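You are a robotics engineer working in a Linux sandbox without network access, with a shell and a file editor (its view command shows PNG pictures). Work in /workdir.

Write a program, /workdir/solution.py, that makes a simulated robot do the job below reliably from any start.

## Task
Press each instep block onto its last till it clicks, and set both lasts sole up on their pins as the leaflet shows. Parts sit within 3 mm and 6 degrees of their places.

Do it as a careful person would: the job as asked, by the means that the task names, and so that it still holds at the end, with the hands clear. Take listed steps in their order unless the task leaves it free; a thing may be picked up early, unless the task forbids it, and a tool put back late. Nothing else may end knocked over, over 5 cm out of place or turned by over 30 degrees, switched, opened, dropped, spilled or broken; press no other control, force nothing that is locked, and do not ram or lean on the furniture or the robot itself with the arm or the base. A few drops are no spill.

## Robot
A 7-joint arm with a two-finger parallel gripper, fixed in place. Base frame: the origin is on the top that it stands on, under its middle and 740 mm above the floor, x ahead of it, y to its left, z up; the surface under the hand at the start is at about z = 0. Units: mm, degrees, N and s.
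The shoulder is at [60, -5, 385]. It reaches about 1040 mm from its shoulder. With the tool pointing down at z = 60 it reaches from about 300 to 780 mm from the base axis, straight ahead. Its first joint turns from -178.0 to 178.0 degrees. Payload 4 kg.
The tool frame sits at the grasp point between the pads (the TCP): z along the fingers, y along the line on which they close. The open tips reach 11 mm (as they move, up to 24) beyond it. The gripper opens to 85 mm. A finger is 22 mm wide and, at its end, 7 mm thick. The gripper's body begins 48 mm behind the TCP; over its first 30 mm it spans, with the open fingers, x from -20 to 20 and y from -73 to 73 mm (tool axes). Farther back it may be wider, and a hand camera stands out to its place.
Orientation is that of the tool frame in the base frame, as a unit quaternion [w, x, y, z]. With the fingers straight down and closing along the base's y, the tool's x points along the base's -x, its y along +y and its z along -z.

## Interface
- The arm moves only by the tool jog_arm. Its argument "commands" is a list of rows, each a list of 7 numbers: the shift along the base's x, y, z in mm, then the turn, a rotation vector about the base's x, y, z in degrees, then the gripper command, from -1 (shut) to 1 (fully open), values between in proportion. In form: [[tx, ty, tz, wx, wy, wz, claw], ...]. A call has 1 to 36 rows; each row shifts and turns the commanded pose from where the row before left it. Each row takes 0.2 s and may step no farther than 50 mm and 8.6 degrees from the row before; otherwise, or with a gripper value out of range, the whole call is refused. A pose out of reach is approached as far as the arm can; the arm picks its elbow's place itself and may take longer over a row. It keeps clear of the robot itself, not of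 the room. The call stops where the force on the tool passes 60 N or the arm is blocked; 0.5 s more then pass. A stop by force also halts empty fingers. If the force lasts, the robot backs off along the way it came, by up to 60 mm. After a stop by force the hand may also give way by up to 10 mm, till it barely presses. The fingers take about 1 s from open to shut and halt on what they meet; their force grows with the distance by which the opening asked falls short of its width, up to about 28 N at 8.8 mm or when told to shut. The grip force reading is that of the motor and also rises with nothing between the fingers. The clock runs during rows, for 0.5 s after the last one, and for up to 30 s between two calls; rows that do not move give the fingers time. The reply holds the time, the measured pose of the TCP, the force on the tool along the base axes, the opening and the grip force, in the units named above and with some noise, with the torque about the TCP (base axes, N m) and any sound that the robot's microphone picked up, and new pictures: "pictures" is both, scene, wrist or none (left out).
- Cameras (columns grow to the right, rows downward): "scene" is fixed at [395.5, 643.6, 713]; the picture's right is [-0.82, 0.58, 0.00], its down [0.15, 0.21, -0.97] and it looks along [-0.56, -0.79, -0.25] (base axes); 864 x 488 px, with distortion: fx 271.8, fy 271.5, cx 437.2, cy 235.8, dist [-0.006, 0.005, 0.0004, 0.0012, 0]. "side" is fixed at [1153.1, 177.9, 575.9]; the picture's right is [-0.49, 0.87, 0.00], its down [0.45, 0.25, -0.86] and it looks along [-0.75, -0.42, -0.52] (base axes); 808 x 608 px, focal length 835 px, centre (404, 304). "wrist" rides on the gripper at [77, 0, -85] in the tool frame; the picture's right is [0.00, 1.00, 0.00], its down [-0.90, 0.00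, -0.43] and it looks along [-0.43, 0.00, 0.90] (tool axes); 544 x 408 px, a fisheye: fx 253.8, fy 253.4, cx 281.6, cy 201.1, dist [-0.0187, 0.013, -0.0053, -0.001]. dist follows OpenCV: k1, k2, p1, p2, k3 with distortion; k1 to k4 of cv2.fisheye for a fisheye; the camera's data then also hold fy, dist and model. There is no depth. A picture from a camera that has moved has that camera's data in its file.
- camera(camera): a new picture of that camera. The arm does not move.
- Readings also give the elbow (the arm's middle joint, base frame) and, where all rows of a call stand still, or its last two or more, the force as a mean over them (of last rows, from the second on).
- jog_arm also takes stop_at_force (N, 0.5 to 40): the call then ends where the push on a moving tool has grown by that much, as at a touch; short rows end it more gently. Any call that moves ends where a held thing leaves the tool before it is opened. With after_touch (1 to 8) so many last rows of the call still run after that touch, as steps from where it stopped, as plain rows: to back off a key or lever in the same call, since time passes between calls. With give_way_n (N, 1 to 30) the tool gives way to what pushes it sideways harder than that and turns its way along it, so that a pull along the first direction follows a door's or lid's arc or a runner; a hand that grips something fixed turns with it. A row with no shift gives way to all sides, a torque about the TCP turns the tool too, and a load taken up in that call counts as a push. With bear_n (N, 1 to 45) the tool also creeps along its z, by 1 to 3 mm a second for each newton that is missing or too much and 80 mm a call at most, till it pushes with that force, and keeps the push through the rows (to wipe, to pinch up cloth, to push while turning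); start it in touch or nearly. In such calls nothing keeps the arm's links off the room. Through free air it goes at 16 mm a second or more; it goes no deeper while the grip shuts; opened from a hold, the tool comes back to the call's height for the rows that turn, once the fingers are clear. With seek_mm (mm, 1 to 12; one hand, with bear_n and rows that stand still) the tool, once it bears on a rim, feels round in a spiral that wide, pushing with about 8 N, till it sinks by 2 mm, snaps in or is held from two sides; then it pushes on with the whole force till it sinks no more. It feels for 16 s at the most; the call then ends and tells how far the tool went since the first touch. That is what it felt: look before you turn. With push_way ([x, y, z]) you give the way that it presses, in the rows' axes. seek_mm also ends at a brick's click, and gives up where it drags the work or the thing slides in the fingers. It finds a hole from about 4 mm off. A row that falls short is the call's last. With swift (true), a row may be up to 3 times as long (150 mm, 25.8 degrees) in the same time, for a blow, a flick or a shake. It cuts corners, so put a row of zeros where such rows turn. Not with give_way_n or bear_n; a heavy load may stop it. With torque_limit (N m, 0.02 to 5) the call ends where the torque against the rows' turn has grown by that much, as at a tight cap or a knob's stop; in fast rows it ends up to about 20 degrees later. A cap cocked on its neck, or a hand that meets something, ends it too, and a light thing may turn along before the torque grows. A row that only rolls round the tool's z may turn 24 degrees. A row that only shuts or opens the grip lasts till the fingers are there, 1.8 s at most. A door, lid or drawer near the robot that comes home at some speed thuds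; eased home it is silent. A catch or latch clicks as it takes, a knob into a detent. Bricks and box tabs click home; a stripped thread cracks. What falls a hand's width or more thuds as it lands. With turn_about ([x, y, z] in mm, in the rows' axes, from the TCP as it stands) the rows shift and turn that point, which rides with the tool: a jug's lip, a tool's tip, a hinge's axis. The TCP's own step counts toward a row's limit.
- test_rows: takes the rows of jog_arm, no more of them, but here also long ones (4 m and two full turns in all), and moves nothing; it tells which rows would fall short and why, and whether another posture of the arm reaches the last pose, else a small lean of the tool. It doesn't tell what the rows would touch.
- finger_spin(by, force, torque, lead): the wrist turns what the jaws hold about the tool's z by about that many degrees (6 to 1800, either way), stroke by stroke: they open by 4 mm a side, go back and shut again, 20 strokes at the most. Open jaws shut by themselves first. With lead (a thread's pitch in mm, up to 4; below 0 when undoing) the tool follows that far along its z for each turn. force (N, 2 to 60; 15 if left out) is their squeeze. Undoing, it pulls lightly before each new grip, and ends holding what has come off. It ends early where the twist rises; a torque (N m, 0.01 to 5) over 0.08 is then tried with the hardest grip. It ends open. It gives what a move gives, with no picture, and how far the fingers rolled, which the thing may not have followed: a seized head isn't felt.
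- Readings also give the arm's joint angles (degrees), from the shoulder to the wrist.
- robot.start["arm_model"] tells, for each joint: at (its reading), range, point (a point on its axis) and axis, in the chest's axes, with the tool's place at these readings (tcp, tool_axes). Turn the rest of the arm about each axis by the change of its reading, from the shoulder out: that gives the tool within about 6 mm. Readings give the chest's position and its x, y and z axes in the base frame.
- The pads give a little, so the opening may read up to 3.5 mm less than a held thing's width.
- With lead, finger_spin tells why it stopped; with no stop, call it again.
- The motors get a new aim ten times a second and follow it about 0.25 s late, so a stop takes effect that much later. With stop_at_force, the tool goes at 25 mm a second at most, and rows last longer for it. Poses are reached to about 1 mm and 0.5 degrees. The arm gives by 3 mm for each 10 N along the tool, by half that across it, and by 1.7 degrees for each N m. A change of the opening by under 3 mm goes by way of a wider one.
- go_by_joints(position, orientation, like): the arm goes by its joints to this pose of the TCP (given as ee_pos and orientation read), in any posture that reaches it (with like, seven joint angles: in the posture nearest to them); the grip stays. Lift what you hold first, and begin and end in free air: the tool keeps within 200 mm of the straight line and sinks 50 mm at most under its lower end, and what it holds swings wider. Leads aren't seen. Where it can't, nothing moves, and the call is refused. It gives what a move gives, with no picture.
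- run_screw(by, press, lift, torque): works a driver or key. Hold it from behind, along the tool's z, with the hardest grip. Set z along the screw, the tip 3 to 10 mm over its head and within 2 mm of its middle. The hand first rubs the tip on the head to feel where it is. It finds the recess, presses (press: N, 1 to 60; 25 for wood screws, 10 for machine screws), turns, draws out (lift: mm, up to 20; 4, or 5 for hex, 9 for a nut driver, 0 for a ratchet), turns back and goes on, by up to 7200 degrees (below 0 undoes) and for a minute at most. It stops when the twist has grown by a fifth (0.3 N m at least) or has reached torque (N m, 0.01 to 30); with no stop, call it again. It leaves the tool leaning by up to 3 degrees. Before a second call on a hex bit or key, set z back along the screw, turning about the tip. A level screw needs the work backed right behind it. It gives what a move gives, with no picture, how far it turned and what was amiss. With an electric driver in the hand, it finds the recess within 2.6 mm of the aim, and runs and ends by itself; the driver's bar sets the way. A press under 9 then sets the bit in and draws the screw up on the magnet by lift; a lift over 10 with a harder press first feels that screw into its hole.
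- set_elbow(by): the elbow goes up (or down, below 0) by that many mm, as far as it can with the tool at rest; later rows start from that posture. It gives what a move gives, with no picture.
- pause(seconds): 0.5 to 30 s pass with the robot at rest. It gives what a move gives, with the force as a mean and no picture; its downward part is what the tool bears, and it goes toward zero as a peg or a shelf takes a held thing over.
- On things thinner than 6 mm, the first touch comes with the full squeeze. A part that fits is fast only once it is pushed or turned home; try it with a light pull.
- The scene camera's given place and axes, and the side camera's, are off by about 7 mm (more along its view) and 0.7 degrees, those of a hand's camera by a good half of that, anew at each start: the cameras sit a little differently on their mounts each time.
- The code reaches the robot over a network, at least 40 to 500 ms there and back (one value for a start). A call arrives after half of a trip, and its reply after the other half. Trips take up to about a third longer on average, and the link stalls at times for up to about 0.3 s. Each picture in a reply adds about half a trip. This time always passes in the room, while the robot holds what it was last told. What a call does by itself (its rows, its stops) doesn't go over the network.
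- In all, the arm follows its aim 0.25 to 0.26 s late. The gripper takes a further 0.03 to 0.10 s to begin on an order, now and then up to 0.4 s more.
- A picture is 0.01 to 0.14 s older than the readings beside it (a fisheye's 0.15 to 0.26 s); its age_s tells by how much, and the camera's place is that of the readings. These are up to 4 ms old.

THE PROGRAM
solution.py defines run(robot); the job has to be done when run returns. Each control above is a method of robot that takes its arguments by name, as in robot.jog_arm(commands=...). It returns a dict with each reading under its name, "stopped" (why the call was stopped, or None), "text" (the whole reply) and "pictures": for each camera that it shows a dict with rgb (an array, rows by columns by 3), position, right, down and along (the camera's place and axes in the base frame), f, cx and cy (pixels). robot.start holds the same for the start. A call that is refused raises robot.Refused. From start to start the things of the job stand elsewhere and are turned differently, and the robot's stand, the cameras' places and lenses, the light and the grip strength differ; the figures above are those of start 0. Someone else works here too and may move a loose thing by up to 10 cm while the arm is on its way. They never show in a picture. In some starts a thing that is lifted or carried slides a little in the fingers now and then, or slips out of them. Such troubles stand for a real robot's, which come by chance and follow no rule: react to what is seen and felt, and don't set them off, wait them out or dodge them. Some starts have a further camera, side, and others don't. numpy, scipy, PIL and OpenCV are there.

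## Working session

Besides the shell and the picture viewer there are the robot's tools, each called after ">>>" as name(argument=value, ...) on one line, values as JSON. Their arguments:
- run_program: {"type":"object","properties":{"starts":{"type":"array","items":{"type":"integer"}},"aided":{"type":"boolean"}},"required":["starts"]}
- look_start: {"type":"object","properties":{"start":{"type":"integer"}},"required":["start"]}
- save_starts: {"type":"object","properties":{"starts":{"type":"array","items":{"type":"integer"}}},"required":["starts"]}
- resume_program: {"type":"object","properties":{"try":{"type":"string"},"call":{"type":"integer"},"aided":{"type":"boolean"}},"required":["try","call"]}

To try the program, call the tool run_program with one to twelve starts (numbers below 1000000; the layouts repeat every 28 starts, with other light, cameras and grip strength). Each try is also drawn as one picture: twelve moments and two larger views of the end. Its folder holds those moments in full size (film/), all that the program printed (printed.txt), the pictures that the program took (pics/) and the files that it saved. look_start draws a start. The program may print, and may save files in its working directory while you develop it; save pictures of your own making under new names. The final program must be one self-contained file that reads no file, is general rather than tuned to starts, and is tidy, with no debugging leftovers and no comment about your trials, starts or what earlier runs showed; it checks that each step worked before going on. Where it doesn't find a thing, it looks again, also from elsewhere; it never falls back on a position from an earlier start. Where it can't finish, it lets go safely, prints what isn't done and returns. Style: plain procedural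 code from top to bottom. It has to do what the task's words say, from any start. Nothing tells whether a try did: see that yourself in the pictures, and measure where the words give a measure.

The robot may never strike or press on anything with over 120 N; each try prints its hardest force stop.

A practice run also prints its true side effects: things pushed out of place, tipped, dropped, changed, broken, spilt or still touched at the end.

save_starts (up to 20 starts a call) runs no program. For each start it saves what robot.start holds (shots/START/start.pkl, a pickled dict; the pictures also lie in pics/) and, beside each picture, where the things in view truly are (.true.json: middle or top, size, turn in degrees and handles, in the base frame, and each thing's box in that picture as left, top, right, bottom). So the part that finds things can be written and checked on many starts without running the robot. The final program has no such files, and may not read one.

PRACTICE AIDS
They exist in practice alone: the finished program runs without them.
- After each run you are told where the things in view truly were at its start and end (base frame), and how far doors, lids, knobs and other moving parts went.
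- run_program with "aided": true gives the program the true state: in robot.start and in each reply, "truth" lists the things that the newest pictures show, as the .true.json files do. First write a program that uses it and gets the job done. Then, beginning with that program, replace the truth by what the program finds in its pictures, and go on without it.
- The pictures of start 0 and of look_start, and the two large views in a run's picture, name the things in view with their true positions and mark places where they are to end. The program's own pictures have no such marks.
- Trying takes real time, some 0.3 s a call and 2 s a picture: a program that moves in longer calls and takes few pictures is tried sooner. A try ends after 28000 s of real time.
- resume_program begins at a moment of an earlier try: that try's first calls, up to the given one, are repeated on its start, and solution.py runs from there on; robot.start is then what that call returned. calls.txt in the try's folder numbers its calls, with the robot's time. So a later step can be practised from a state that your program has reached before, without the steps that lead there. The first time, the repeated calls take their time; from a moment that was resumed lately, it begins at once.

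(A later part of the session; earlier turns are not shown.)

```bash
cd /workdir; cat src/d_arm.py src/e_moves.py
```

```text
# ---------------------------------------------------------------- the arm and the room round it

cell = SimpleNamespace()        # what is known of the robot and the bench; filled in by set_up

DOWN = turn(Y, 180)             # the tool pointing straight down
CAMERA = shift(76.9, 0, -84.6) @ turn(Y, -25.4)     # in the tool's frame, z along its view
JOINTS = [(Z, 1), (Y, 1), (Z, -1), (Y, 1), (Z, -1), (Y, 1), (Z, -1)]
MESH, SPAN = 5, 1150            # cell size and half width of the maps of the bench
GRID = np.dstack([*np.mgrid[-SPAN:SPAN + 1:MESH, -SPAN:SPAN + 1:MESH][::-1], np.zeros((2 * SPAN // MESH + 1,) * 2)])
NO_LOAD = np.zeros((0, 3))
CLEARANCE = 30                  # kept under the hand and its load on the way


def lattice(*ranges):
    return np.array(list(product(*(np.linspace(low, high, (high - low) // 30 + 2) for low, high in ranges))))


def make_hand():
    """Points on the open fingers, the gripper's body and what is bolted to it, in the tool's frame."""
    finger = np.r_[lattice((-11, 11), (24, 48), (-20, 19)), lattice((-14, 14), (40, 62), (-48, -25)),
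                   lattice((-20, 20), (0, 71), (-78, -48))]
    return np.concatenate([finger, finger * [1, -1, 1], *(circle(0, 0, z, 46) for z in range(-290, -80, 40)),
                           lattice((55, 100), (-20, 20), (-120, -75)), lattice((-55, -40), (-25, 25), (-110, -65)),
                           lattice((50, 75), (-45, 45), (-160, -125))])


HAND = make_hand()
# The robot's own plate, column and camera mast.
FOOT = make_shape([("metal", lattice((-95, 125), (-125, 210), (100, 100)), 0), ("metal", circle(60, 0, 450, 65), 0),
                   ("metal", circle(-55, 165, 1100, 35), 0)])


def joint_frames(postures):
    """Frames of the seven joints and of the tool, for an array of postures."""
    frames, frame = [], shift(*cell.shoulder)
    for k, (axis, sense) in enumerate(JOINTS):
        frame = frame @ turn(axis, sense * postures[..., k])
        frames.append(frame)
        if axis == Y:
            frame = frame @ shift(z=cell.links[k // 2])
    return np.stack([*frames, frame @ turn(Z, 180)], axis=-3)


def postures_for(pose):
    """Postures that reach a pose, with the elbow swung to either side and the wrist bent either way."""
    upper, fore, hand = cell.links
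    wrist = place(pose, [0, 0, -hand]) - cell.shoulder
    reach = norm(wrist)
    if not 200 < reach < upper + fore - 1:
        return np.zeros((0, 7))
    ahead = wrist / reach
    aside = np.cross(ahead, [0, 0, 1]) / norm(ahead[:2])
    along = (upper ** 2 - fore ** 2 + reach ** 2) / (2 * reach)
    swing = np.radians(np.arange(-70, 71, 10))[:, None]
    elbow = along * ahead + np.sqrt(upper ** 2 - along ** 2) * (np.cos(swing) * np.cross(aside, ahead)
                                                                + np.sin(swing) * aside)
    postures, frame = np.zeros((len(swing), 7)), np.eye(3)
    for k, link in ((0, elbow), (2, wrist - elbow), (4, pose[:3, Z])):
        x, y, z = (link[..., None, :] @ frame)[..., 0, :].T
        heading, bend = np.degrees([np.arctan2(y, x), np.arctan2(np.hypot(x, y), z)])
        postures[:, k], postures[:, k + 1] = JOINTS[k][1] * heading, bend
        frame = frame @ (turn(Z, heading) @ turn(Y, bend))[:, :3, :3]
    postures[:, 6] = -bearing((-pose[:3, X] @ frame).T)
    return wrap(np.r_[postures, postures * [1, 1, 1, 1, 1, -1, 1] + [0, 0, 0, 0, 180, 0, 180]])


def present_posture():
    return np.array(cell.reading["joint angles"], float)


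def follow(postures, poses):
    """The postures passed when the arm is jogged through poses, always by the least joint motion."""
    track = []
    for pose in poses:
        for _ in range(2):
            frames = joint_frames(postures)
            axes = np.stack([sense * frames[:, k, :3, axis] for k, (axis, sense) in enumerate(JOINTS)], axis=1)
            slopes = np.dstack([np.radians(np.cross(axes, frames[:, 7:, :3, 3] - frames[:, :7, :3, 3])), axes])
            square = slopes.transpose(0, 2, 1) @ slopes + 1e-4 * np.eye(6)
            postures = postures + (slopes @ np.linalg.solve(square, step_between(frames[:, 7], pose)[..., None]))[..., 0]
        track.append(postures)
    return np.array(track)


def in_between(poses, stride, degrees):
    """Poses along the straight lines through the given ones, no farther apart than stride and degrees."""
    filled = [poses[0]]
    for first, second in zip(poses, poses[1:]):
        step = step_between(first, second)
        count = int(max(norm(step[:3]) / stride, norm(step[3:]) / degrees)) + 1
        filled += [shift(*first[:3, 3]) @ nudge(step * k / count) @ shift(*-first[:3, 3]) @ first
                   for k in range(1, count + 1)]
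    return np.array(filled)


def squares(points):
    return np.clip(np.round((points[..., :2] + SPAN) / MESH).astype(np.int32), 0, len(GRID) - 1)


def read_map(chart, points):
    index = squares(points)
    return chart[index[..., Y], index[..., X]]


def disc(radius):
    return cv2.getStructuringElement(cv2.MORPH_ELLIPSE, (2 * round(radius / MESH) + 1,) * 2)


def height_map(shape, pose):
    heights, points = np.zeros(GRID.shape[:2], np.float32), place(pose, shape.points)
    for _, index in sorted(shape.pieces, key=lambda piece: points[piece[1], Z].max()):
        cv2.fillConvexPoly(heights, cv2.convexHull(squares(points[index])), max(float(points[index, Z].max()), 1))
    return heights


def note_footprint(shape, pose):
    """Mark the bench under a known thing, so that it is not taken for a strange one."""
    cell.wood |= cv2.dilate(height_map(shape, pose), disc(20)) > 0


def bench_map():
    """The bench, 700 deep from the wall and as long as the wood round the stand; and the wall behind the leaflet."""
    local = place(inverse(cell.stand), GRID)
    depth = place(inverse(cell.stand) @ cell.leaflet, [115, 0, 0])[X] - local[..., X]
    strip = (depth > 0) & (depth < 700)
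    patches = cv2.connectedComponents(np.uint8(strip & cell.wood & (depth < 500)))[1]
    right, left = np.percentile(local[patches == read_map(patches, cell.stand[:3, 3]), Y], [0.3, 99.7])
    return strip & (local[..., Y] > right) & (local[..., Y] < left), depth <= 0


def map_room(*ignored):
    """Maps of the bench.

    tight, wide and arm: heights of what is in the way, widened for the hand at work, under way and for the arm.
    space: distance to the nearest thing or edge. toll: how bad a place it is to carry a part over.
    """
    heights = height_map(FOOT, np.eye(4))
    bench = heights == 0
    if cell.leaflet is not None:
        bench, wall = bench_map()
        strange = cv2.morphologyEx(np.uint8(bench & ~cell.wood), cv2.MORPH_OPEN, disc(15))
        heights = np.max([heights, 130 * strange, np.float32(2000) * wall, height_map(LEAFLET, cell.leaflet),
                          height_map(STAND, cell.stand)], axis=0)
    for part in cell.parts:
        if part.pose is not None and all(part is not other for other in (cell.held, *ignored)):
            heights = np.maximum(heights, height_map(part.shape, part.pose))
    tight, wide, arm = (cv2.dilate(heights, disc(radius)) for radius in (7, 25, 70))
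    inland, space = (MESH * cv2.distanceTransform(np.uint8(area), cv2.DIST_L2, 5)
                     for area in (bench, bench & (heights == 0)))
    toll = (1 + 6 * np.maximum(1 - space / 100, 0) + 12 * np.maximum(1 - inland / 80, 0)
            + np.maximum(abs(norm(GRID[..., :2] - cell.shoulder[:2]) - 500) - 170, 0) / 6)
    return SimpleNamespace(tight=tight, wide=wide, arm=arm, space=space, toll=toll)


def headroom(chart, poses, points):
    """Height above a map of each of the points, which ride on each of the poses."""
    moved = points @ np.swapaxes(poses[..., :3, :3], -1, -2) + poses[..., None, :3, 3]
    return moved[..., Z] - read_map(chart, moved)


def arm_headroom(room, frames):
    shoulder, elbow, wrist = (frames[..., k:k + 1, :3, 3] for k in (1, 3, 5))
    shares = np.linspace(0, 1, 6)[:, None]
    points = np.concatenate([elbow + (shoulder - elbow) * shares / 2, elbow + (wrist - elbow) * shares], axis=-2)
    return points[..., Z] - 60 - read_map(room.arm, points)


def raised(room, pose, load):
    """The pose, lifted till the hand and its load are well clear of everything."""
    return shift(z=np.clip(CLEARANCE - headroom(room.wide, pose, np.r_[HAND, load]).min(), 0, 400)) @ pose


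def strains(room, postures, path):
    """How hard it is to jog along a path from each of the postures; infinite where the arm cannot."""
    track = follow(postures, path)
    frames, moves = joint_frames(track), abs(np.diff(track, axis=0))
    margins = (cell.swing - abs(track - cell.middle)).min(axis=0)
    usable = (margins.min(axis=1) > 6) & (arm_headroom(room, frames).min(axis=(0, 2)) > 0)
    usable &= (norm(frames[:, :, 7, :3, 3] - path[:, None, :3, 3]).max(axis=0) < 3) & (moves.max(axis=(0, 2)) < 35)
    return np.where(usable, (np.maximum(30 - margins, 0) ** 2).sum(axis=1) / 10 + moves.sum(axis=(0, 2)) / 20, np.inf)


def plan_stroke(room, poses, load):
    """How hard it is for the arm to jog through poses, and the best posture for the first; or None."""
    points = np.r_[HAND, load]
    if headroom(room.tight, np.array(poses), points).min() < -1 or not len(postures_for(poses[-1])):
        return None
    entry, leave = raised(room, poses[0], load), raised(room, poses[-1], load)
    path, postures = in_between([entry, *poses, leave], 50, 12), postures_for(entry)
    postures = postures[(abs(postures - cell.middle) < cell.swing - 6).all(axis=1)]
    if not len(postures) or headroom(room.tight, path, points).min() < -1:
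        return None
    strain = (strains(room, postures, path) + abs(postures[:, 2]) / 8
              + abs(postures - present_posture()).sum(axis=1) / 15)
    if strain.min() == np.inf:
        return None
    return strain.min(), follow(postures[[strain.argmin()]], in_between([entry, poses[0]], 50, 12))[-1, 0]


def way_across(room, start, goal, shares):
    """Points at shares of a way that keeps, as far as it can, over bare wood and within easy reach."""
    bends = np.array(list(product(np.linspace(-0.6, 0.6, 25), np.linspace(-0.3, 0.3, 13))))
    aside = bends @ np.sin(np.outer([np.pi, 2 * np.pi], shares))
    ways = start + np.outer(shares, goal - start) + aside[..., None] * np.cross([0, 0, 1], goal - start)
    return ways[(norm(np.diff(ways, axis=1)) * read_map(room.toll, ways[:, 1:])).sum(axis=1).argmin()]


def level_way(room, goal, long_way):
    """Poses that take the held part to a goal, low and level; what tilting it needs is done at one end."""
    start = tool_pose()
    spin = goal @ inverse(start)
    yaw = bearing([spin[X, X] + spin[Y, Y], spin[Y, X] - spin[X, Y]])
    tilt = step_between(start, turn(Z, -yaw) @ goal) * [0, 0, 0, 1, 1, 1]
    yaw -= long_way * np.copysign(360, yaw)
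    moving, tilting = int(max(norm(goal[:3, 3] - start[:3, 3]) / 20, abs(yaw) / 6.5)) + 2, int(norm(tilt) / 6.5) + 1
    steps = np.arange(moving + tilting + 1)
    tilt_first = abs((start @ inverse(cell.grip))[Z, X]) > 0.7      # the part is on end
    along = np.clip((steps - tilting * tilt_first) / moving, 0, 1)
    tilted = np.clip((steps - moving * (not tilt_first)) / tilting, 0, 1)
    poses = turn(Z, yaw * along) @ np.array([nudge(tilt * share) for share in tilted]) @ start
    poses[:, :3, 3] = way_across(room, start[:3, 3], goal[:3, 3], along)
    heights = poses[:, Z, 3] + CLEARANCE - headroom(room.wide, poses, np.r_[HAND, load_points()]).min(axis=1)
    heights[[0, -1]] = np.maximum(heights[[0, -1]], poses[[0, -1], Z, 3])
    poses[:, Z, 3] = np.minimum((heights - 12 * abs(steps - steps[:, None])).max(axis=1), 900)
    return poses


def plan_carry(room, poses):
    """A level way to the first of the poses, after which the arm can jog on through the others; or None."""
    for long_way in (False, True):
        way = level_way(room, poses[0], long_way)
        path = in_between([tool_pose(), *way[::2], *poses, shift(z=30) @ poses[-1]], 60, 15)
        strain = strains(room, present_posture()[None], path)[0]
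        if strain < np.inf:
            return strain, way
    return None


def choose(room, options, load=NO_LOAD, enough=8):
    """A plan for the best of the options (cost, strokes, tag), a stroke being poses to jog through; or None.

    The plan holds the tag, the first pose, the posture for it and, if a part is held, a level way there if any.
    """
    found, whole_room = [], cell.held and map_room()
    for cost, strokes, tag in sorted(options, key=lambda option: option[0]):
        plans = list(takewhile(bool, (plan_stroke(room, poses, load) for poses in strokes)))
        if len(plans) < len(strokes):
            continue
        carry = cell.held and plan_carry(whole_room, strokes[0])
        strain, way = carry or (plans[0][0] + 500 * bool(cell.held), None)
        found.append(SimpleNamespace(cost=cost + strain + sum(plan[0] for plan in plans[1:]), tag=tag,
                                     pose=strokes[0][0], posture=plans[0][1], way=way))
        if len(found) >= enough * (4 if cell.held and all(plan.way is None for plan in found) else 1):
            break
    return min(found, key=lambda plan: plan.cost, default=None)


def joint_line(postures, degrees):
    """Postures along the straight lines through the given ones, without the first."""
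    return np.concatenate([np.linspace(a, b, int(abs(b - a).max() / degrees) + 2)[1:]
                           for a, b in zip(postures, postures[1:])])


def route_cost(room, postures, load):
    """Length of a route, weighted for carrying a load high or away from bare wood, and its count of clashes."""
    line = joint_line(postures, 3)
    frames = joint_frames(line)
    tools = frames[:, 7]
    clashes = (headroom(room.wide, tools, np.r_[HAND, load]) < 15).sum() + (arm_headroom(room, frames) < -10).sum()
    way = norm(np.diff(tools[:, :3, 3], axis=0)) + 2 * norm(np.diff(line, axis=0))
    if len(load):
        way *= 1 + (tools[1:, Z, 3] / 200) ** 2 + 3 * np.maximum(1 - read_map(room.space, tools[1:, :3, 3]) / 60, 0)
    return way.sum() + (clashes > 0) * (1e5 + 100 * clashes), clashes


def find_route(room, start, goal, load):
    """Postures that lead from start to goal: the straight line in joint angles, bent where that pays."""
    route = np.linspace(start, goal, 4)
    straight = route_cost(room, route, load)
    lifted = [np.array([start, start - back, goal - back, goal]) for back in np.outer([12, 25, 40, 60], np.eye(7)[1])]
    route = min([route, *lifted], key=lambda route: route_cost(room, route, load)) if straight[1] else route
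    cost, clashes = route_cost(room, route, load)
    random = np.random.default_rng(0)
    for spread in [30, 12, 5] * 150 * bool(straight[1] or len(load)):
        change = spread * (random.random(7) < 0.4) * (random.normal(size=7) + random.normal(size=(2, 7)) / 2)
        bent = np.clip(route[1:3] + change, cell.middle - cell.swing + 8, cell.middle + cell.swing - 8)
        trial = np.array([start, *bent, goal])
        score = route_cost(room, trial, load)
        if score[0] < cost:
            route, (cost, clashes) = trial, score
    if clashes:
        raise Trouble("no free way for the arm")
    return route if cost < 0.8 * straight[0] else np.array([start, goal])


# ---------------------------------------------------------------- moving and looking

def command(control, **arguments):
    """Use one of the robot's controls, and notice if a held part has gone."""
    try:
        cell.reading = getattr(cell.robot, control)(**arguments)
    except cell.robot.Refused as refusal:
        raise Refusal(f"a move was refused: {refusal}") from None
    if cell.held and cell.reading["finger_gap"] < 20:
        part, cell.held = cell.held, None
        part.pose = shift(*tool_pose()[:2, 3]) @ resting(part.shape, part.rests[0])
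        part.astray = True
        raise Trouble(f"the {part.name} slipped out of the fingers")
    return cell.reading


def heard(sound):
    return any(line.startswith("heard") and sound in line for line in cell.reading["text"].splitlines())


def tool_pose():
    pose = shift(*cell.reading["ee_pos"])
    pose[:3, :3] = Rotation.from_quat(np.roll(cell.reading["orientation"], -1)).as_matrix()
    return pose


def load_points():
    return place(inverse(cell.grip), cell.held.shape.points[::5]) if cell.held else NO_LOAD


def still_rows(count):
    return [[0, 0, 0, 0, 0, 0, cell.claw]] * count


def jog(poses, stride=25, rest=2, **options):
    """Jog along straight lines through poses; tells whether something stopped the tool."""
    path = in_between([tool_pose(), *poses], stride, 7)
    rows = [[*step_between(a, b).tolist(), cell.claw] for a, b in zip(path, path[1:])] + still_rows(rest)
    return any(command("jog_arm", commands=rows[k:k + 36], **options)["stopped"] for k in range(0, len(rows), 36))


def glide(poses, stride=25, **options):
    """Jog through free air."""
    if jog(poses, stride, **options):
        raise Trouble(f"the hand was stopped: {cell.reading['stopped']}")


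def settle_at(pose, stride=25, **options):
    """Jog to a pose and take out what is left of the error."""
    glide([pose], stride, **options)
    for _ in range(3):
        error = step_between(tool_pose(), pose)
        if norm(error[:3]) < 0.8 and norm(error[3:]) < 0.5:
            return
        glide([pose])
    if norm(step_between(tool_pose(), pose)[:3]) > 3:
        raise Trouble("the hand fell short of its place")


def feel_down(depth, force):
    """Lower the tool slowly by up to depth; tells whether it met that force."""
    return jog([shift(z=-depth) @ tool_pose()], 2, 0, stop_at_force=force)


def set_fingers(opening):
    cell.claw = float(np.clip(opening / 42.5 - 1, -1, 1))
    command("jog_arm", commands=still_rows(7))


def lift_clear(room):
    clear = raised(room, tool_pose(), load_points())
    if clear[Z, 3] > tool_pose()[Z, 3] + 8:
        glide([clear], 15)


def swing_to(start, goal):
    """Go by the joints from one posture to another; a move that the robot refuses is made in two halves."""
    tool = joint_frames(goal)[7]
    orientation = np.roll(Rotation.from_matrix(tool[:3, :3]).as_quat(), 1)
    try:
        command("go_by_joints", position=tool[:3, 3].tolist(), orientation=orientation.tolist(), like=goal.tolist())
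    except Refusal:
        if abs(goal - start).max() < 8:
            raise
        swing_to(start, (start + goal) / 2)
        swing_to((start + goal) / 2, goal)
    if cell.reading["stopped"]:
        raise Trouble(f"the arm was stopped: {cell.reading['stopped']}")


def go_to(plan):
    """Go to a plan's first pose: by its level way, or else up, over by the joints and down."""
    if plan.way is not None:
        trace("level", len(plan.way), plan.way[:, Z, 3].max())
        glide([*plan.way, plan.pose])
        return
    cell.held and trace("BY JOINTS")
    room, load = map_room(), load_points()
    lift_clear(room)
    entry = raised(room, plan.pose, load)
    start = follow(present_posture()[None], [tool_pose()])[-1, 0]
    goal = follow(plan.posture[None], in_between([plan.pose, entry], 50, 12))[-1, 0]
    stages = [start, *joint_line(find_route(room, start, goal, load), 50)]
    for first, second in zip(stages, stages[1:]):
        swing_to(first, second)
    if entry[Z, 3] > plan.pose[Z, 3] + 3:
        glide([plan.pose], 15)


def note_wood(view):
    near = norm(GRID - view.pose[:3, 3]) < 2.4 * view.pose[Z, 3]
    cell.wood |= near & (sample(view.masks["wood"], project(view, cell.mount, GRID)) > 0.9)


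def look():
    """Take a picture with the hand at rest."""
    picture = command("jog_arm", commands=still_rows(2), pictures="wrist")["pictures"]["wrist"]
    view = make_view(picture, (tool_pose() @ CAMERA)[:3, 3], cell.gains)
    note_wood(view)
    return view


def look_at(target, distance, side=None, slant=-10):
    """Look down at a point; side is the bearing that the hand should have, if that matters."""
    options = []
    for yaw, lean in product(range(0, 360, 30), (-45, -30, -10, 15, 35)):
        pose = shift(*target) @ turn(Z, yaw) @ DOWN @ turn(Y, lean) @ shift(z=-distance) @ inverse(CAMERA)
        options.append((3 * abs(lean - slant) + (0 if side is None else 3 * abs(wrap(yaw - side))), [[pose]], None))
    plan = choose(map_room(), options, enough=16)
    if not plan:
        raise Trouble("no place to look from")
    go_to(plan)
    return look()
```

```bash
cd /workdir; cat src/f_find.py src/g_handle.py
```

```text
# ---------------------------------------------------------------- finding things

def blob_centres(mask):
    _, _, stats, centres = cv2.connectedComponentsWithStats(np.uint8(mask))
    return centres[1:][stats[1:, cv2.CC_STAT_AREA] >= 8]


def find_stand(views):
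    """The stand's pose, guessed from a yellow and a blue label the right way apart; or None."""
    found = [(None, 0.6)]
    for view in views:
        labels = [at_height(view, cell.mount, blob_centres(view.masks[colour]), 12) for colour in ("yellow", "blue")]
        for left, right in product(*labels):
            if abs(norm(left - right) - 2 * PIN[1]) < 18 and norm(left - view.pose[:3, 3]) < 800:
                guess = shift(*(left + right)[:2] / 2) @ turn(Z, bearing(left - right) - 90) @ shift(x=28)
                found.append(fit([view], cell.mount, STAND, guess, LYING_FLAT))
    return max(found, key=lambda item: item[1])[0]


def find_leaflet(views):
    """The pose behind the stand at which the leaflet's foot and sides part bright paper from wood; or None."""
    def rim(margin):
        foot = [[-95 + margin, y, max(1.8 * margin, 0)] for y in np.linspace(-190, 190, 12)]
        return np.array(foot + [[-95 + 150 * t, side * (212 - 1.5 * margin), 265 * t]
                                for side in (-1, 1) for t in np.linspace(0.05, 0.5, 6)])

    poses = np.array([cell.stand @ shift(x, y) @ turn(Z, yaw) for x in range(200, 480, 7)
                      for y in range(-240, 241, 10) for yaw in (-6, -3, 0, 3, 6)])
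    paper, beside = (rim(margin) @ poses[:, :3, :3].transpose(0, 2, 1) + poses[:, None, :3, 3] for margin in (5, -5))
    contrast = 0
    for view in views:
        inside, outside = project(view, cell.mount, paper), project(view, cell.mount, beside)
        level = np.log(view.rgb.min(axis=2) + 20)
        step = np.clip(sample(level, inside) - sample(level, outside), 0, 0.35) / 0.35
        contrast = np.maximum(contrast, step * sample(view.masks["wood"], outside))
    scores = contrast.mean(axis=1)
    return poses[scores.argmax()] if scores.max() > 0.7 else None


def look_round():
    """Draw the hand in high above the bench and turn about the base till the stand and the leaflet are seen."""
    views = [look()]
    heading = bearing(tool_pose()[:3, 3] - cell.shoulder)
    for roll in np.array([-90, 90]) * np.sign(cell.reading["joint angles"][6] + 1e-3):
        for sweep in (0, 45, -45, 90, -90):
            pose = shift(*cell.shoulder[:2]) @ turn(Z, heading + sweep) @ shift(310, 0, 430) @ turn(Z, roll) @ DOWN
            plan = choose(map_room(), [(0, [[pose]], None)])
            if plan:
                go_to(plan)
                views.append(look())
                cell.stand = find_stand(views)
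                cell.leaflet = None if cell.stand is None else find_leaflet(views)
                if cell.leaflet is not None:
                    note_footprint(STAND, cell.stand)
                    note_footprint(LEAFLET, cell.leaflet)
                    return views
    raise Trouble("the stand and the leaflet were not found")


def along_bench():
    return [place(cell.stand, [70, y, 0]) for y in (330, -330)]


def survey():
    """Map the bench, learn how the camera sits on the hand, and measure the stand and the parts."""
    views = look_round()
    heading = bearing(cell.stand[:, X])
    for extra in (0, 45):
        for k, target in enumerate(along_bench()):
            views.append(look_at(target, 500, heading + extra + 90 + 180 * k))
            for side, distance, lean in ((90, 300, -30), (0, 370, 15)):
                views.append(look_at(cell.stand[:3, 3], distance, heading + extra + side + 180 * k, lean))
        mount = calibrate(views, cell.stand[:3, 3])
        pose, support = (None, 0) if mount is None else fit(views, mount, STAND, cell.stand, LYING_FLAT, (14, 7, 3, 2))
        if support > 0.5:
            break
    else:
        raise Trouble("the stand could not be measured")
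    cell.mount, cell.stand = mount, pose
    leaflet = find_leaflet(views)
    cell.leaflet = cell.leaflet if leaflet is None else leaflet
    for part in cell.parts:
        find_part(part, views[::-1], part.rests[:1])


def blinded(view, part):
    """The view without the pixels of the leaflet and of what could hide the part or be taken for it."""
    things = [(LEAFLET, cell.leaflet)]
    things += [(other.shape, tool_pose() @ inverse(cell.grip) if other is cell.held else other.pose)
               for other in cell.parts if other is not part and not other.astray
               and (other is cell.held or other.colour == part.colour)]
    covered = np.max([draw_shape(view, cell.mount, shape, pose)[0] for shape, pose in things], axis=0)
    return SimpleNamespace(**{**vars(view), "blind": view.blind | (cv2.dilate(covered, np.ones((7, 7))) > 0)})


def colour_share(views, shape, pose, painted, seen):
    """Of the pixels in which a shape should show the colour painted, the share that have the colour seen."""
    pixels = np.concatenate([view.masks[seen][(draw_shape(view, cell.mount, shape, pose)[0] == PAINT[painted]) & ~view.blind]
                             for view in views])
    return pixels.sum() / (len(pixels) + 10)


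def is_genuine(part, views, pose):
    """Whether a fitted pose is on the bench, is filled by the part's colour and does not bear the other pair's."""
    own, other = part.pair.colour, {"yellow": "blue", "blue": "yellow"}[part.pair.colour]
    return (read_map(cv2.dilate(np.uint8(bench_map()[0]), disc(100)), place(pose, part.shape.middle))
            and colour_share(views, part.shape, pose, part.colour, part.colour) > 0.6
            and colour_share(views, part.shape, pose, own, own) >= colour_share(views, part.shape, pose, own, other))


def find_part(part, views, rests):
    """Find a part anywhere in the views; tells whether it was there."""
    views = [blinded(view, part) for view in views]
    for k, view in enumerate(views):
        mask = view.masks[part.colour] | view.masks[part.pair.colour]
        for pose, support in detect([view, *views[:k], *views[k + 1:]], cell.mount, part.shape, rests, mask):
            trace("cand", part, pose, support)
            if support > 0.6 and is_genuine(part, views, pose):
                part.pose, part.astray = pose, False
                note_footprint(part.shape, pose)
                return True
    return False


def check_block(pair, views):
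    """A block that is not seen on its last has come off, and lies somewhere near."""
    if pair.stage >= JOINED and colour_share(views, pair.whole, pair.last.pose, pair.colour, pair.colour) < 0.35:
        pair.stage, pair.last.shape = APART, pair.bare
        pair.block.pose = shift(*middle_of(pair.last)[:2], -SEAT)
        raise Trouble(f"the {pair.block.name} has come off its last")


def on_pin(pair, skew=0, sag=0):
    """The pose of a last on its pin, turned by skew from its place and with its toe hanging down by sag."""
    hole = np.multiply(HOLE, [1, pair.hand, 1])
    rim = cell.stand @ shift(PIN[0], pair.hand * PIN[1], COLLAR_TOP) @ turn(Z, skew) @ shift(x=COLLAR)
    return rim @ turn(Y, sag) @ shift(x=-COLLAR) @ turn(X, 180) @ shift(*-hole)


def skew_on_pin(pair, views):
    """By how much a last on its pin is turned from its place; None if it is not seen there."""
    views = [blinded(view, pair.last) for view in views]
    fits = []
    for skew in (0, -10, 10, -22, 22, -35, 35, -50, 50):
        guess = on_pin(pair, skew, SAG)
        fits.append(fit(views, cell.mount, pair.last.shape, guess, ON_PIN, (12, 6, 3, 2, 2), guess))
        if fits[-1][1] > 0.75:
            break
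    pose, support = max(fits, key=lambda item: item[1])
    skew = wrap(bearing(pose[:, X]) - bearing(cell.stand[:, X]))
    trace("check", pair.last, pose, support, skew, step_between(on_pin(pair, skew, SAG), pose))
    return skew if support > 0.6 and norm(step_between(on_pin(pair, skew, SAG), pose)[:3]) < 6 else None


def search(part):
    """Look for a part from two sides at a time: where it was last seen, then all along the bench."""
    places = [] if part.pose is None else [(middle_of(part), 300), (middle_of(part), 420)]
    places += [(target, 480) for target in (cell.stand[:3, 3], *along_bench())] * 2
    for k, (target, distance) in enumerate(places):
        side = bearing(tool_pose()[:, X]) + 180 + 60 * (k > 0)
        views = [look_at(target, distance, side + 90 * n, slant) for n, slant in enumerate((-30, 15))]
        if part is part.pair.last and part.pair.stage >= JOINED and skew_on_pin(part.pair, views) is not None:
            part.pose, part.astray, part.pair.stage = on_pin(part.pair), False, MOUNTED
            raise Trouble(f"the {part.name} has dropped onto its pin")
        if find_part(part, views, part.rests):
            if part is part.pair.last:
                check_block(part.pair, views)
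            return
    raise Trouble(f"the {part.name} was not found")


def track(part, view):
    """Measure a part again in a close view; it must still be about where it was."""
    views = [blinded(view, part)]
    leeway = LYING_FLAT if is_upright(part, part.pose) else LYING_ANYHOW
    pose, support = fit(views, cell.mount, part.shape, part.pose, leeway, (16, 8, 4, 2, 2))
    trace("track", part, pose, support)
    moved = step_between(part.pose, pose)
    if support < 0.45 or norm(moved[:3]) > 15 or norm(moved[3:]) > 12 or not is_genuine(part, views, pose):
        part.astray = True
        raise Trouble(f"the {part.name} is no longer where it was")
    part.pose = pose


def measure_grip(view, *other_guesses):
    """Measure how the held part really sits in the fingers; tells whether that could be seen."""
    part, tool = cell.held, tool_pose()
    slides = [shift(x, 0, z) @ turn(Y, tilt) for x, z, tilt in product((-7, 7), (-5, 9), (-14, 14))]
    fits = []
    for grip in [cell.grip, *other_guesses, *(cell.grip @ slide for slide in slides)]:
        fits.append(fit([view], cell.mount, part.shape, tool @ inverse(grip), IN_HAND, (16, 8, 4, 3, 2), tool))
        if fits[-1][1] > 0.75:
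            break
    pose, support = max(fits, key=lambda item: item[1])
    trace("grip", part, pose, support, step_between(cell.grip, inverse(pose) @ tool), len(fits))
    if support > 0.4:
        cell.grip = inverse(pose) @ tool
    return support > 0.4


# ---------------------------------------------------------------- picking up and putting down

def grip_at(x, z, lean, roll=0):
    """A grip across a part: the tool's pose in the part's frame, pointing down and by lean towards the toe."""
    return shift(x, 0, z) @ turn(Y, 180 - lean) @ turn(Z, roll)


def pick_stroke(tool):
    return [tool @ shift(z=-95), tool, shift(z=35) @ tool]


def put_stroke(tool):
    return [shift(z=35) @ tool, tool, tool @ shift(z=-80)]


def picks(pose, grips):
    return [[pick_stroke(pose @ grip)] for grip in grips]


def aim_at(part, grip, slew):
    """The tool's pose for a grip; with slew it comes askew by that angle and the closing fingers turn the part."""
    tool = part.pose @ grip
    return shift(*tool[:3, 3]) @ turn(Z, slew) @ shift(*-tool[:3, 3]) @ tool


def plan_pick(part, grips):
    """A plan for the best of the grips, each (cost, grip, slew); or None."""
    return choose(map_room(part), [(cost, [pick_stroke(aim_at(part, grip, slew))], (grip, slew))
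                                   for cost, grip, slew in grips], enough=4)


def close_on(part, grip):
    set_fingers(0)
    trace("gap", cell.reading["finger_gap"])
    if not 35 < cell.reading["finger_gap"] < 73:
        raise Trouble(f"the fingers missed the {part.name}")
    cell.held, cell.grip, part.astray = part, grip, False


def pick_up(part, plan):
    """Go above a part, measure it afresh, take it and lift it."""
    if not plan:
        raise Trouble(f"the {part.name} cannot be reached")
    grip, slew = plan.tag
    set_fingers(85)
    go_to(plan)
    track(part, look())
    _, tool, lifted = pick_stroke(aim_at(part, grip, slew))
    part.astray = True
    glide([tool @ shift(z=-60)], stop_at_force=10)
    settle_at(tool, 10, stop_at_force=10)
    close_on(part, grip)
    glide([lifted], 10)
    if slew:
        measure_grip(look(), inverse(part.pose) @ tool)


def lower_onto_bench(pose, gap):
    """Lower the held part to a pose on the bench, feeling its way for the last gap."""
    tool = pose @ cell.grip
    settle_at(shift(z=gap - min(place(tool, HAND)[:, Z].min(), 0)) @ tool, 10, stop_at_force=10)
    if not feel_down(2 * gap + 6, 4):
        raise Trouble(f"the {cell.held.name} did not touch the bench")
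    trace("touch", tool_pose()[Z, 3] - tool[Z, 3])
    cell.held.pose, cell.held.astray, cell.held = pose, True, None


def put_down(plan):
    part, pose = cell.held, plan.tag
    go_to(plan)
    seen = measure_grip(look())
    lower_onto_bench(pose, 6 if seen else 35)
    set_fingers(85)
    glide([tool_pose() @ shift(z=-80)], 8)
    part.astray = not (seen and is_upright(part, pose))


def placements(room, attitude, near, space, yaws=range(0, 360, 30)):
    """(cost, pose) for a part in that attitude at each free and handy spot of the bench, turned every way."""
    spots = GRID[::9, ::9].reshape(-1, 3)
    free, reach = read_map(room.space, spots), norm(spots[:, :2] - cell.shoulder[:2])
    costs = abs(reach - 480) / 12 + np.maximum(180 - free, 0) / 3 + norm(spots - near) / 25
    keep = (free >= space) & (reach > 280) & (reach < 700)
    return [(cost, shift(*spot) @ turn(Z, yaw) @ attitude) for cost, spot in zip(costs[keep], spots[keep]) for yaw in yaws]


def plan_put(part, grip, attitude, ways_for=lambda pose: []):
    """A plan to put down a part held in that grip where the work on it can go on; or None."""
    room = map_room(part)
    space = norm(part.shape.points - part.shape.middle).max() + 10
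    near = tool_pose()[:3, 3] if cell.held else middle_of(part)
    places = sorted(placements(room, attitude, near, space), key=lambda item: item[0])[:600]
    return choose(room, [(cost, [put_stroke(pose @ grip), *strokes], pose)
                         for cost, pose in places for strokes in ways_for(pose) or [[]]])


def carrying_grips(part, attitude):
    """(cost, grip, slew) for the grips that clear the part and the bench both as it lies and in that attitude."""
    grips = []
    for (k, hold), lean, roll, offset in product(enumerate(part.holds), range(0, 360, 5), (0, 180), (0, -6, 6)):
        grip = hold @ grip_at(0, 0, lean, roll) @ shift(x=offset)
        tools = [part.pose @ grip, attitude @ grip]
        upright = min(-tool[Z, Z] for tool in tools)
        if upright < 0.45 or abs(tools[0][Z, Y]) > 0.35:
            continue
        local = place(inverse(grip), part.shape.points)
        back = max(0, (np.where(abs(local[:, X]) < 30, -43, -68) - local[:, Z]).max(),
                   *((place(tool, HAND)[:, Z].min() - 2.5) / tool[Z, Z] for tool in tools))
        if back < 23:
            grips += [(100 * (1 - upright) + 60 * k + 2 * abs(slew) + 2 * abs(offset) + back ** 2 / 15, grip @ shift(z=-back), slew)
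                      for slew in (0, -22, 22)]
    return sorted(grips, key=lambda item: item[0])


def move_part(part, grips, attitude, ways_for):
    """Take a part by one of the grips and put it down in that attitude; tells whether a way was found."""
    pick = plan_pick(part, grips)
    put = pick and plan_put(part, pick.tag[0], attitude, ways_for)
    if put:
        pick_up(part, pick)
        put_down(plan_put(part, cell.grip, attitude, ways_for) or put)
    return bool(put)


def rearrange(part, ways_for):
    """Turn a part nearer to upright if it has to be, or else move it as it lies to a handier place."""
    down = nearest_rest(part, part.pose)
    lying, turning_grips = resting(part.shape, down), []
    for release in [] if ways_for(lying) else part.releases:
        attitude = resting(part.shape, release)
        grips = carrying_grips(part, attitude) if release[Z] < down[Z] - 0.1 else []
        trace("turn", part.name, down, release, len(grips))
        if move_part(part, grips, attitude, ways_for):
            return
        turning_grips += [grip for _, grip, _ in grips[:2]]
    if not move_part(part, carrying_grips(part, lying), lying, lambda pose: ways_for(pose) or picks(pose, turning_grips)):
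        part.astray = True
        raise Trouble(f"the {part.name} cannot be moved to a better place")


def make_ready(part, ways_for):
    """See that a part is found and lies so that the arm can work on it.

    ways_for gives, for a pose of the part, lists of strokes of which the arm must manage one; none if it lies wrong.
    """
    for _ in range(6):
        if part.astray:
            search(part)
        if choose(map_room(part), [(0, strokes, None) for strokes in ways_for(part.pose)]):
            return
        rearrange(part, ways_for)
    raise Trouble(f"the {part.name} could not be stood upright within reach")


def let_go():
    """Put a held part down on the bench, and leave the hand open and clear."""
    if cell.held:
        part = cell.held
        attitude = min((resting(part.shape, down) for down in part.rests), key=lambda rest: (rest @ cell.grip)[Z, Z])
        plan = plan_put(part, cell.grip, attitude)
        if not plan:
            raise Trouble(f"no place to put down the {part.name}")
        put_down(plan)
    set_fingers(85)
    lift_clear(map_room())
```

```bash
cd /workdir; cat src/h_task.py dev/logtail.py
```

```text
# ---------------------------------------------------------------- the job

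BLOCK_GRIPS = [grip_at(-1, SEAT + 22.5, 0, roll) for roll in (0, 180)]
LIFT_GRIP = grip_at(-20, 27, -27)
PIN_GRIPS = [grip_at(-18, 13, lean) for lean in (-153, -162, -171)]
# While a last stands on its heel, the loosened fingers go this way over its toe and keep it from falling.
OVER_THE_TOE = [grip_at(25, 22, -27), grip_at(45, 18, -50), grip_at(52, 15, -90), grip_at(45, 13, -130)]


def seat_stroke(tool):
    """It begins a little back, from where the camera sees the last past the block."""
    return [shift(z=70) @ tool @ shift(x=-40), shift(z=40) @ tool, tool]


def require_grip(view):
    if not measure_grip(view):
        raise Trouble(f"the {cell.held.name} does not sit in the fingers as it should")


def seat(last, sideways):
    """Lower the held block into its notch, clear of the heel, and press; tells whether it clicked home."""
    over = last.pose @ shift(5, sideways) @ cell.grip
    home = last.pose @ shift(1.1, sideways) @ cell.grip
    glide([shift(z=40) @ over])
    if not jog([shift(z=15) @ over, shift(z=12) @ home], 5, stop_at_force=8):
        settle_at(shift(z=12) @ home, 5, stop_at_force=8)
        feel_down(16, 12)
    trace("seat", heard("snap"), tool_pose()[Z, 3] - home[Z, 3], cell.reading["ft_force"])
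    return heard("snap") and tool_pose()[Z, 3] < home[Z, 3] + 2.5


def join(pair):
    """Press a block onto its last till it clicks."""
    last, block = pair.last, pair.block
    make_ready(last, lambda pose: [[seat_stroke(pose @ grip), pick_stroke(pose @ LIFT_GRIP)]
                                   for grip in BLOCK_GRIPS if is_upright(last, pose)])
    grips = [grip for grip in BLOCK_GRIPS if plan_stroke(map_room(last), seat_stroke(last.pose @ grip), NO_LOAD)]
    make_ready(block, lambda pose: picks(pose, grips) if is_upright(block, pose) else [])
    pick_up(block, plan_pick(block, [(0, grip, 0) for grip in grips]))
    for sideways in (0, 0, 1.2, -1.2):
        plan = choose(map_room(last), [(0, [seat_stroke(last.pose @ cell.grip)], None)])
        if not plan:
            raise Trouble(f"the {last.name} cannot be reached")
        go_to(plan)
        view = look()
        require_grip(view)
        track(last, view)
        if seat(last, sideways):
            break
        glide([shift(z=45) @ tool_pose()], 8)
    else:
        raise Trouble(f"the {block.name} did not click")
    cell.held, block.pose, block.astray = None, None, True
    pair.stage, last.shape = JOINED, pair.whole
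    set_fingers(70)
    glide([shift(z=80) @ tool_pose()], 10)
    view = look()
    track(last, view)
    check_block(pair, [view])


def plan_pin(pair, grip, room):
    tool = on_pin(pair) @ grip
    toe = place(inverse(grip), pair.whole.points[pair.whole.points[:, X] > -25][::3])
    return choose(room, [(0, [[shift(z=50) @ tool, tool]], None)], toe)


def flip_stroke(standing, grip):
    return [standing @ pose for pose in (shift(x=40) @ LIFT_GRIP, LIFT_GRIP, *OVER_THE_TOE, shift(x=38) @ grip, grip,
                                         shift(x=35) @ grip)]


def turn_over(last, grips):
    """Stand the held last on its heel, swing the hand over its toe and take it again from the sole."""
    room = map_room()
    near = (tool_pose()[:3, 3] + cell.stand[:3, 3]) / 2
    places = placements(room, resting(last.shape, (-1, 0, 0)), near, 70, range(0, 360, 20))
    plan = choose(room, [(cost + 15 * k, [flip_stroke(pose, grip)], (pose, grip))
                         for cost, pose in places for k, grip in enumerate(grips)], enough=20)
    if not plan:
        raise Trouble(f"no room to turn the {last.name} over")
    standing, grip = plan.tag
    go_to(plan)
    require_grip(look())
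    lower_onto_bench(standing, 6)
    set_fingers(74.5)
    *swing, home, lifted = flip_stroke(standing, grip)[2:]
    glide(swing, 12)
    settle_at(home, 10)
    close_on(last, grip)
    glide([lifted], 10)


def mount(pair):
    """Set a last sole up on its pin."""
    last = pair.last
    if last.astray:
        search(last)
    room = map_room(last)
    grips = [grip for grip in PIN_GRIPS if plan_pin(pair, grip, room)]
    if not grips:
        raise Trouble(f"the pin of the {last.name} cannot be reached")

    def grips_for(pose):
        return [LIFT_GRIP] if is_upright(last, pose) else grips if pose[Z, Z] < -0.8 else []

    make_ready(last, lambda pose: picks(pose, grips_for(pose)))
    pick_up(last, plan_pick(last, [(0, grip, 0) for grip in grips_for(last.pose)]))
    if last.pose[Z, Z] > 0:
        turn_over(last, grips)
    for ahead, aside in ((0, 0), (0, 0), (2, 0), (-2, 0), (0, 2), (0, -2)):
        plan = plan_pin(pair, cell.grip, map_room())
        if not plan:
            raise Trouble(f"the {last.name} cannot be brought to its pin")
        go_to(plan)
        require_grip(look())
        home = on_pin(pair) @ shift(ahead, aside) @ cell.grip
        settle_at(shift(z=33) @ home, 10)
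        feel_down(36, 7)
        trace("pin", tool_pose()[Z, 3] - home[Z, 3], cell.reading["ft_force"], cell.reading["wrist_torque"])
        if tool_pose()[Z, 3] < home[Z, 3] + 7:
            break
        glide([shift(z=50) @ home], 8)
    else:
        raise Trouble(f"the {last.name} did not go onto its pin")
    cell.held, last.pose, pair.stage = None, on_pin(pair), MOUNTED
    set_fingers(75)
    glide([tool_pose() @ shift(z=-90)], 10)


def press_home(pair):
    """Press the heel down with shut fingers; the height at which it stops shows that it is on the pin."""
    heel, options = place(on_pin(pair), [HOLE[X], 0, 0]), []
    for yaw, lean in product(range(0, 360, 30), (0, -15, 15, -30, 30)):
        tool = shift(*heel) @ turn(Z, yaw) @ DOWN @ turn(Y, lean) @ shift(11 * np.sign(lean), 0, -24)
        options.append((3 * abs(lean), [[shift(z=45) @ tool, shift(z=-4) @ tool]], tool))
    plan = choose(map_room(pair.last), options)
    if not plan:
        raise Trouble(f"the heel of the {pair.last.name} cannot be reached")
    tool = plan.tag
    go_to(plan)
    set_fingers(0)
    settle_at(shift(z=14) @ tool, 10, stop_at_force=8)
    feel_down(20, 8)
    height = tool_pose()[Z, 3] - tool[Z, 3]
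    trace("press", height, cell.reading["ft_force"])
    glide([shift(z=45) @ tool], 10)
    set_fingers(85)
    if height < -4:
        pair.stage, pair.last.astray = JOINED, True
    if abs(height) > 2.5:
        raise Trouble(f"the {pair.last.name} is not down on its pin")
    pair.stage = PRESSED


def check(pair):
    """Measure a mounted last, and turn it on its pin if its toe does not point the right way."""
    side = None
    for _ in range(3):
        skew = skew_on_pin(pair, [look_at(on_pin(pair)[:3, 3], 230, side)])
        if skew is not None:
            break
        side = bearing(tool_pose()[:, X]) + 270
    else:
        pair.stage, pair.last.astray = JOINED, True
        raise Trouble(f"the {pair.last.name} is not seen on its pin")
    if abs(skew) > 1.5:
        twist(pair, skew)
        raise Trouble(f"the {pair.last.name} sat {abs(skew):.0f} degrees askew and has been turned")
    pair.stage = DONE


def twist(pair, skew):
    """Take a mounted last by its heel and turn it about its pin to its place."""
    pair.last.pose = on_pin(pair, skew)
    strokes = [pick_stroke(on_pin(pair, skew, SAG) @ grip)[:2] + [on_pin(pair, 0, SAG) @ grip @ shift(z=z) for z in (0, -80)]
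               for grip in (grip_at(-45, 15, 180 + lean, roll) for lean in (0, -25, 25) for roll in (0, 180))]
    plan = choose(map_room(pair.last), [(20 * (k > 1), [stroke], stroke) for k, stroke in enumerate(strokes)])
    if not plan:
        raise Trouble(f"the {pair.last.name} cannot be turned on its pin")
    _, before, after, lifted = plan.tag
    set_fingers(78)
    go_to(plan)
    pair.stage = MOUNTED
    settle_at(before, 10, stop_at_force=10)
    set_fingers(0)
    settle_at(after, 3, stop_at_force=15)
    set_fingers(78)
    glide([lifted], 10)
    pair.last.pose = on_pin(pair)


def set_up(robot):
    model, chest = robot.start["arm_model"], np.array(robot.start["chest position"])
    low, high = np.array(model["range"]).T
    cell.robot, cell.reading, cell.claw = robot, robot.start, 1.0
    cell.shoulder = chest + [*model["point"][0][:2], 0]
    cell.links = norm(np.diff([*model["point"][1::2], model["tcp"]], axis=0))
    cell.middle, cell.swing = (low + high) / 2, (high - low) / 2
    cell.gains, cell.mount = white_balance(robot.start["pictures"]["wrist"]), np.eye(4)
    cell.wood = np.zeros(GRID.shape[:2], bool)
    cell.stand = cell.leaflet = cell.held = cell.grip = None
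    cell.pairs = [make_pair("left", 1, "yellow"), make_pair("right", -1, "blue")]
    cell.parts = [part for pair in cell.pairs for part in (pair.last, pair.block)]


def attempt(step, *arguments):
    """Try a step; tells whether it worked, and says why if not."""
    trace("STEP", step.__name__, *(pair.colour for pair in arguments))
    try:
        step(*arguments)
    except Trouble as trouble:
        print(f"{step.__name__}: {trouble}")
        return False
    return True


def run(robot):
    set_up(robot)
    surveyed = any(attempt(survey) for _ in range(2))
    while surveyed:
        waiting = [pair for pair in cell.pairs if pair.stage < DONE and pair.failures < 20]
        if not waiting:
            break
        pair = min(waiting, key=lambda pair: (pair.stage, pair.failures))
        if pair.stage < PRESSED:        # work on one pair may disturb the other, which is then checked again
            for other in cell.pairs:
                other.stage = min(other.stage, PRESSED)
        if not attempt([join, mount, press_home, check][pair.stage], pair):
            pair.failures += 1
            if not any(attempt(let_go) for _ in range(3)):
                break
    for pair in cell.pairs:
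        if pair.stage < JOINED:
            print(f"Not done: the {pair.block.name} is not on the {pair.last.name}.")
        if pair.stage < DONE:
            print(f"Not done: the {pair.last.name} does not sit true on its pin.")




# ---- development only: record every call
def trace(tag, *a):
    if a and hasattr(a[0], "holds"):
        part, pose, support, *rest = a; err = ""
        for t in cell.reading.get("truth") or []:
            if t["name"] == part.name.replace("block", "instep block"):
                mid = [5.7, 1.1 * part.pair.hand, 52.6] if "block" in part.name else [0, 0, 34.3]
                err = "err %s yaw %.1f tilt %.1f/%s" % ((place(pose, mid) - t["centre"]).round(1), wrap(bearing(pose[:, X]) - t["yaw"] - 90), np.degrees(np.arccos(min(pose[Z, Z], 1))), t["tilt"])
        a = (part.name, "%.2f" % support, middle_of(SimpleNamespace(pose=pose, shape=part.shape)).round(), err, *rest)
    print("  %3d" % getattr(cell, "calls", 0), tag, *(round(float(x), 2) if isinstance(x, (float, np.floating)) else x for x in a), file=TRACE)
TRACE = None
_run = run
def run(robot):
    import pickle, time, traceback, zlib
    np.set_printoptions(precision=2, suppress=True, linewidth=170)
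    global TRACE, print
    import builtins
    TRACE = open("trace.txt", "w")
    def print(*a, file=None):
        builtins.print(*a, file=TRACE)
        if file is None: builtins.print(*a)
    log = [("start", {}, robot.start)]
    class Proxy:
        start, Refused = robot.start, robot.Refused
        def __getattr__(self, name):
            def call(**k):
                try: r = getattr(robot, name)(**k)
                except robot.Refused as e:
                    log.append((name, k, str(e))); raise
                log.append((name, k, r)); cell.calls = len(log) - 1
                if r["stopped"] or "heard" in r["text"]: trace("--", name, r["stopped"], [l for l in r["text"].splitlines() if l.startswith("heard")], r["finger_gap"])
                return r
            return call
    t = time.process_time()
    try: _run(Proxy())
    except Exception: print(traceback.format_exc())
    finally:
        pickle.dump(log, open("log.pkl", "wb"))
        print("calls", len(log) - 1, "pics", sum(1 for _, k, _ in log if k.get("pictures")), "cpu %.0f" % (time.process_time() - t), "sim", cell.reading["time_s"])
        TRACE.close()
```

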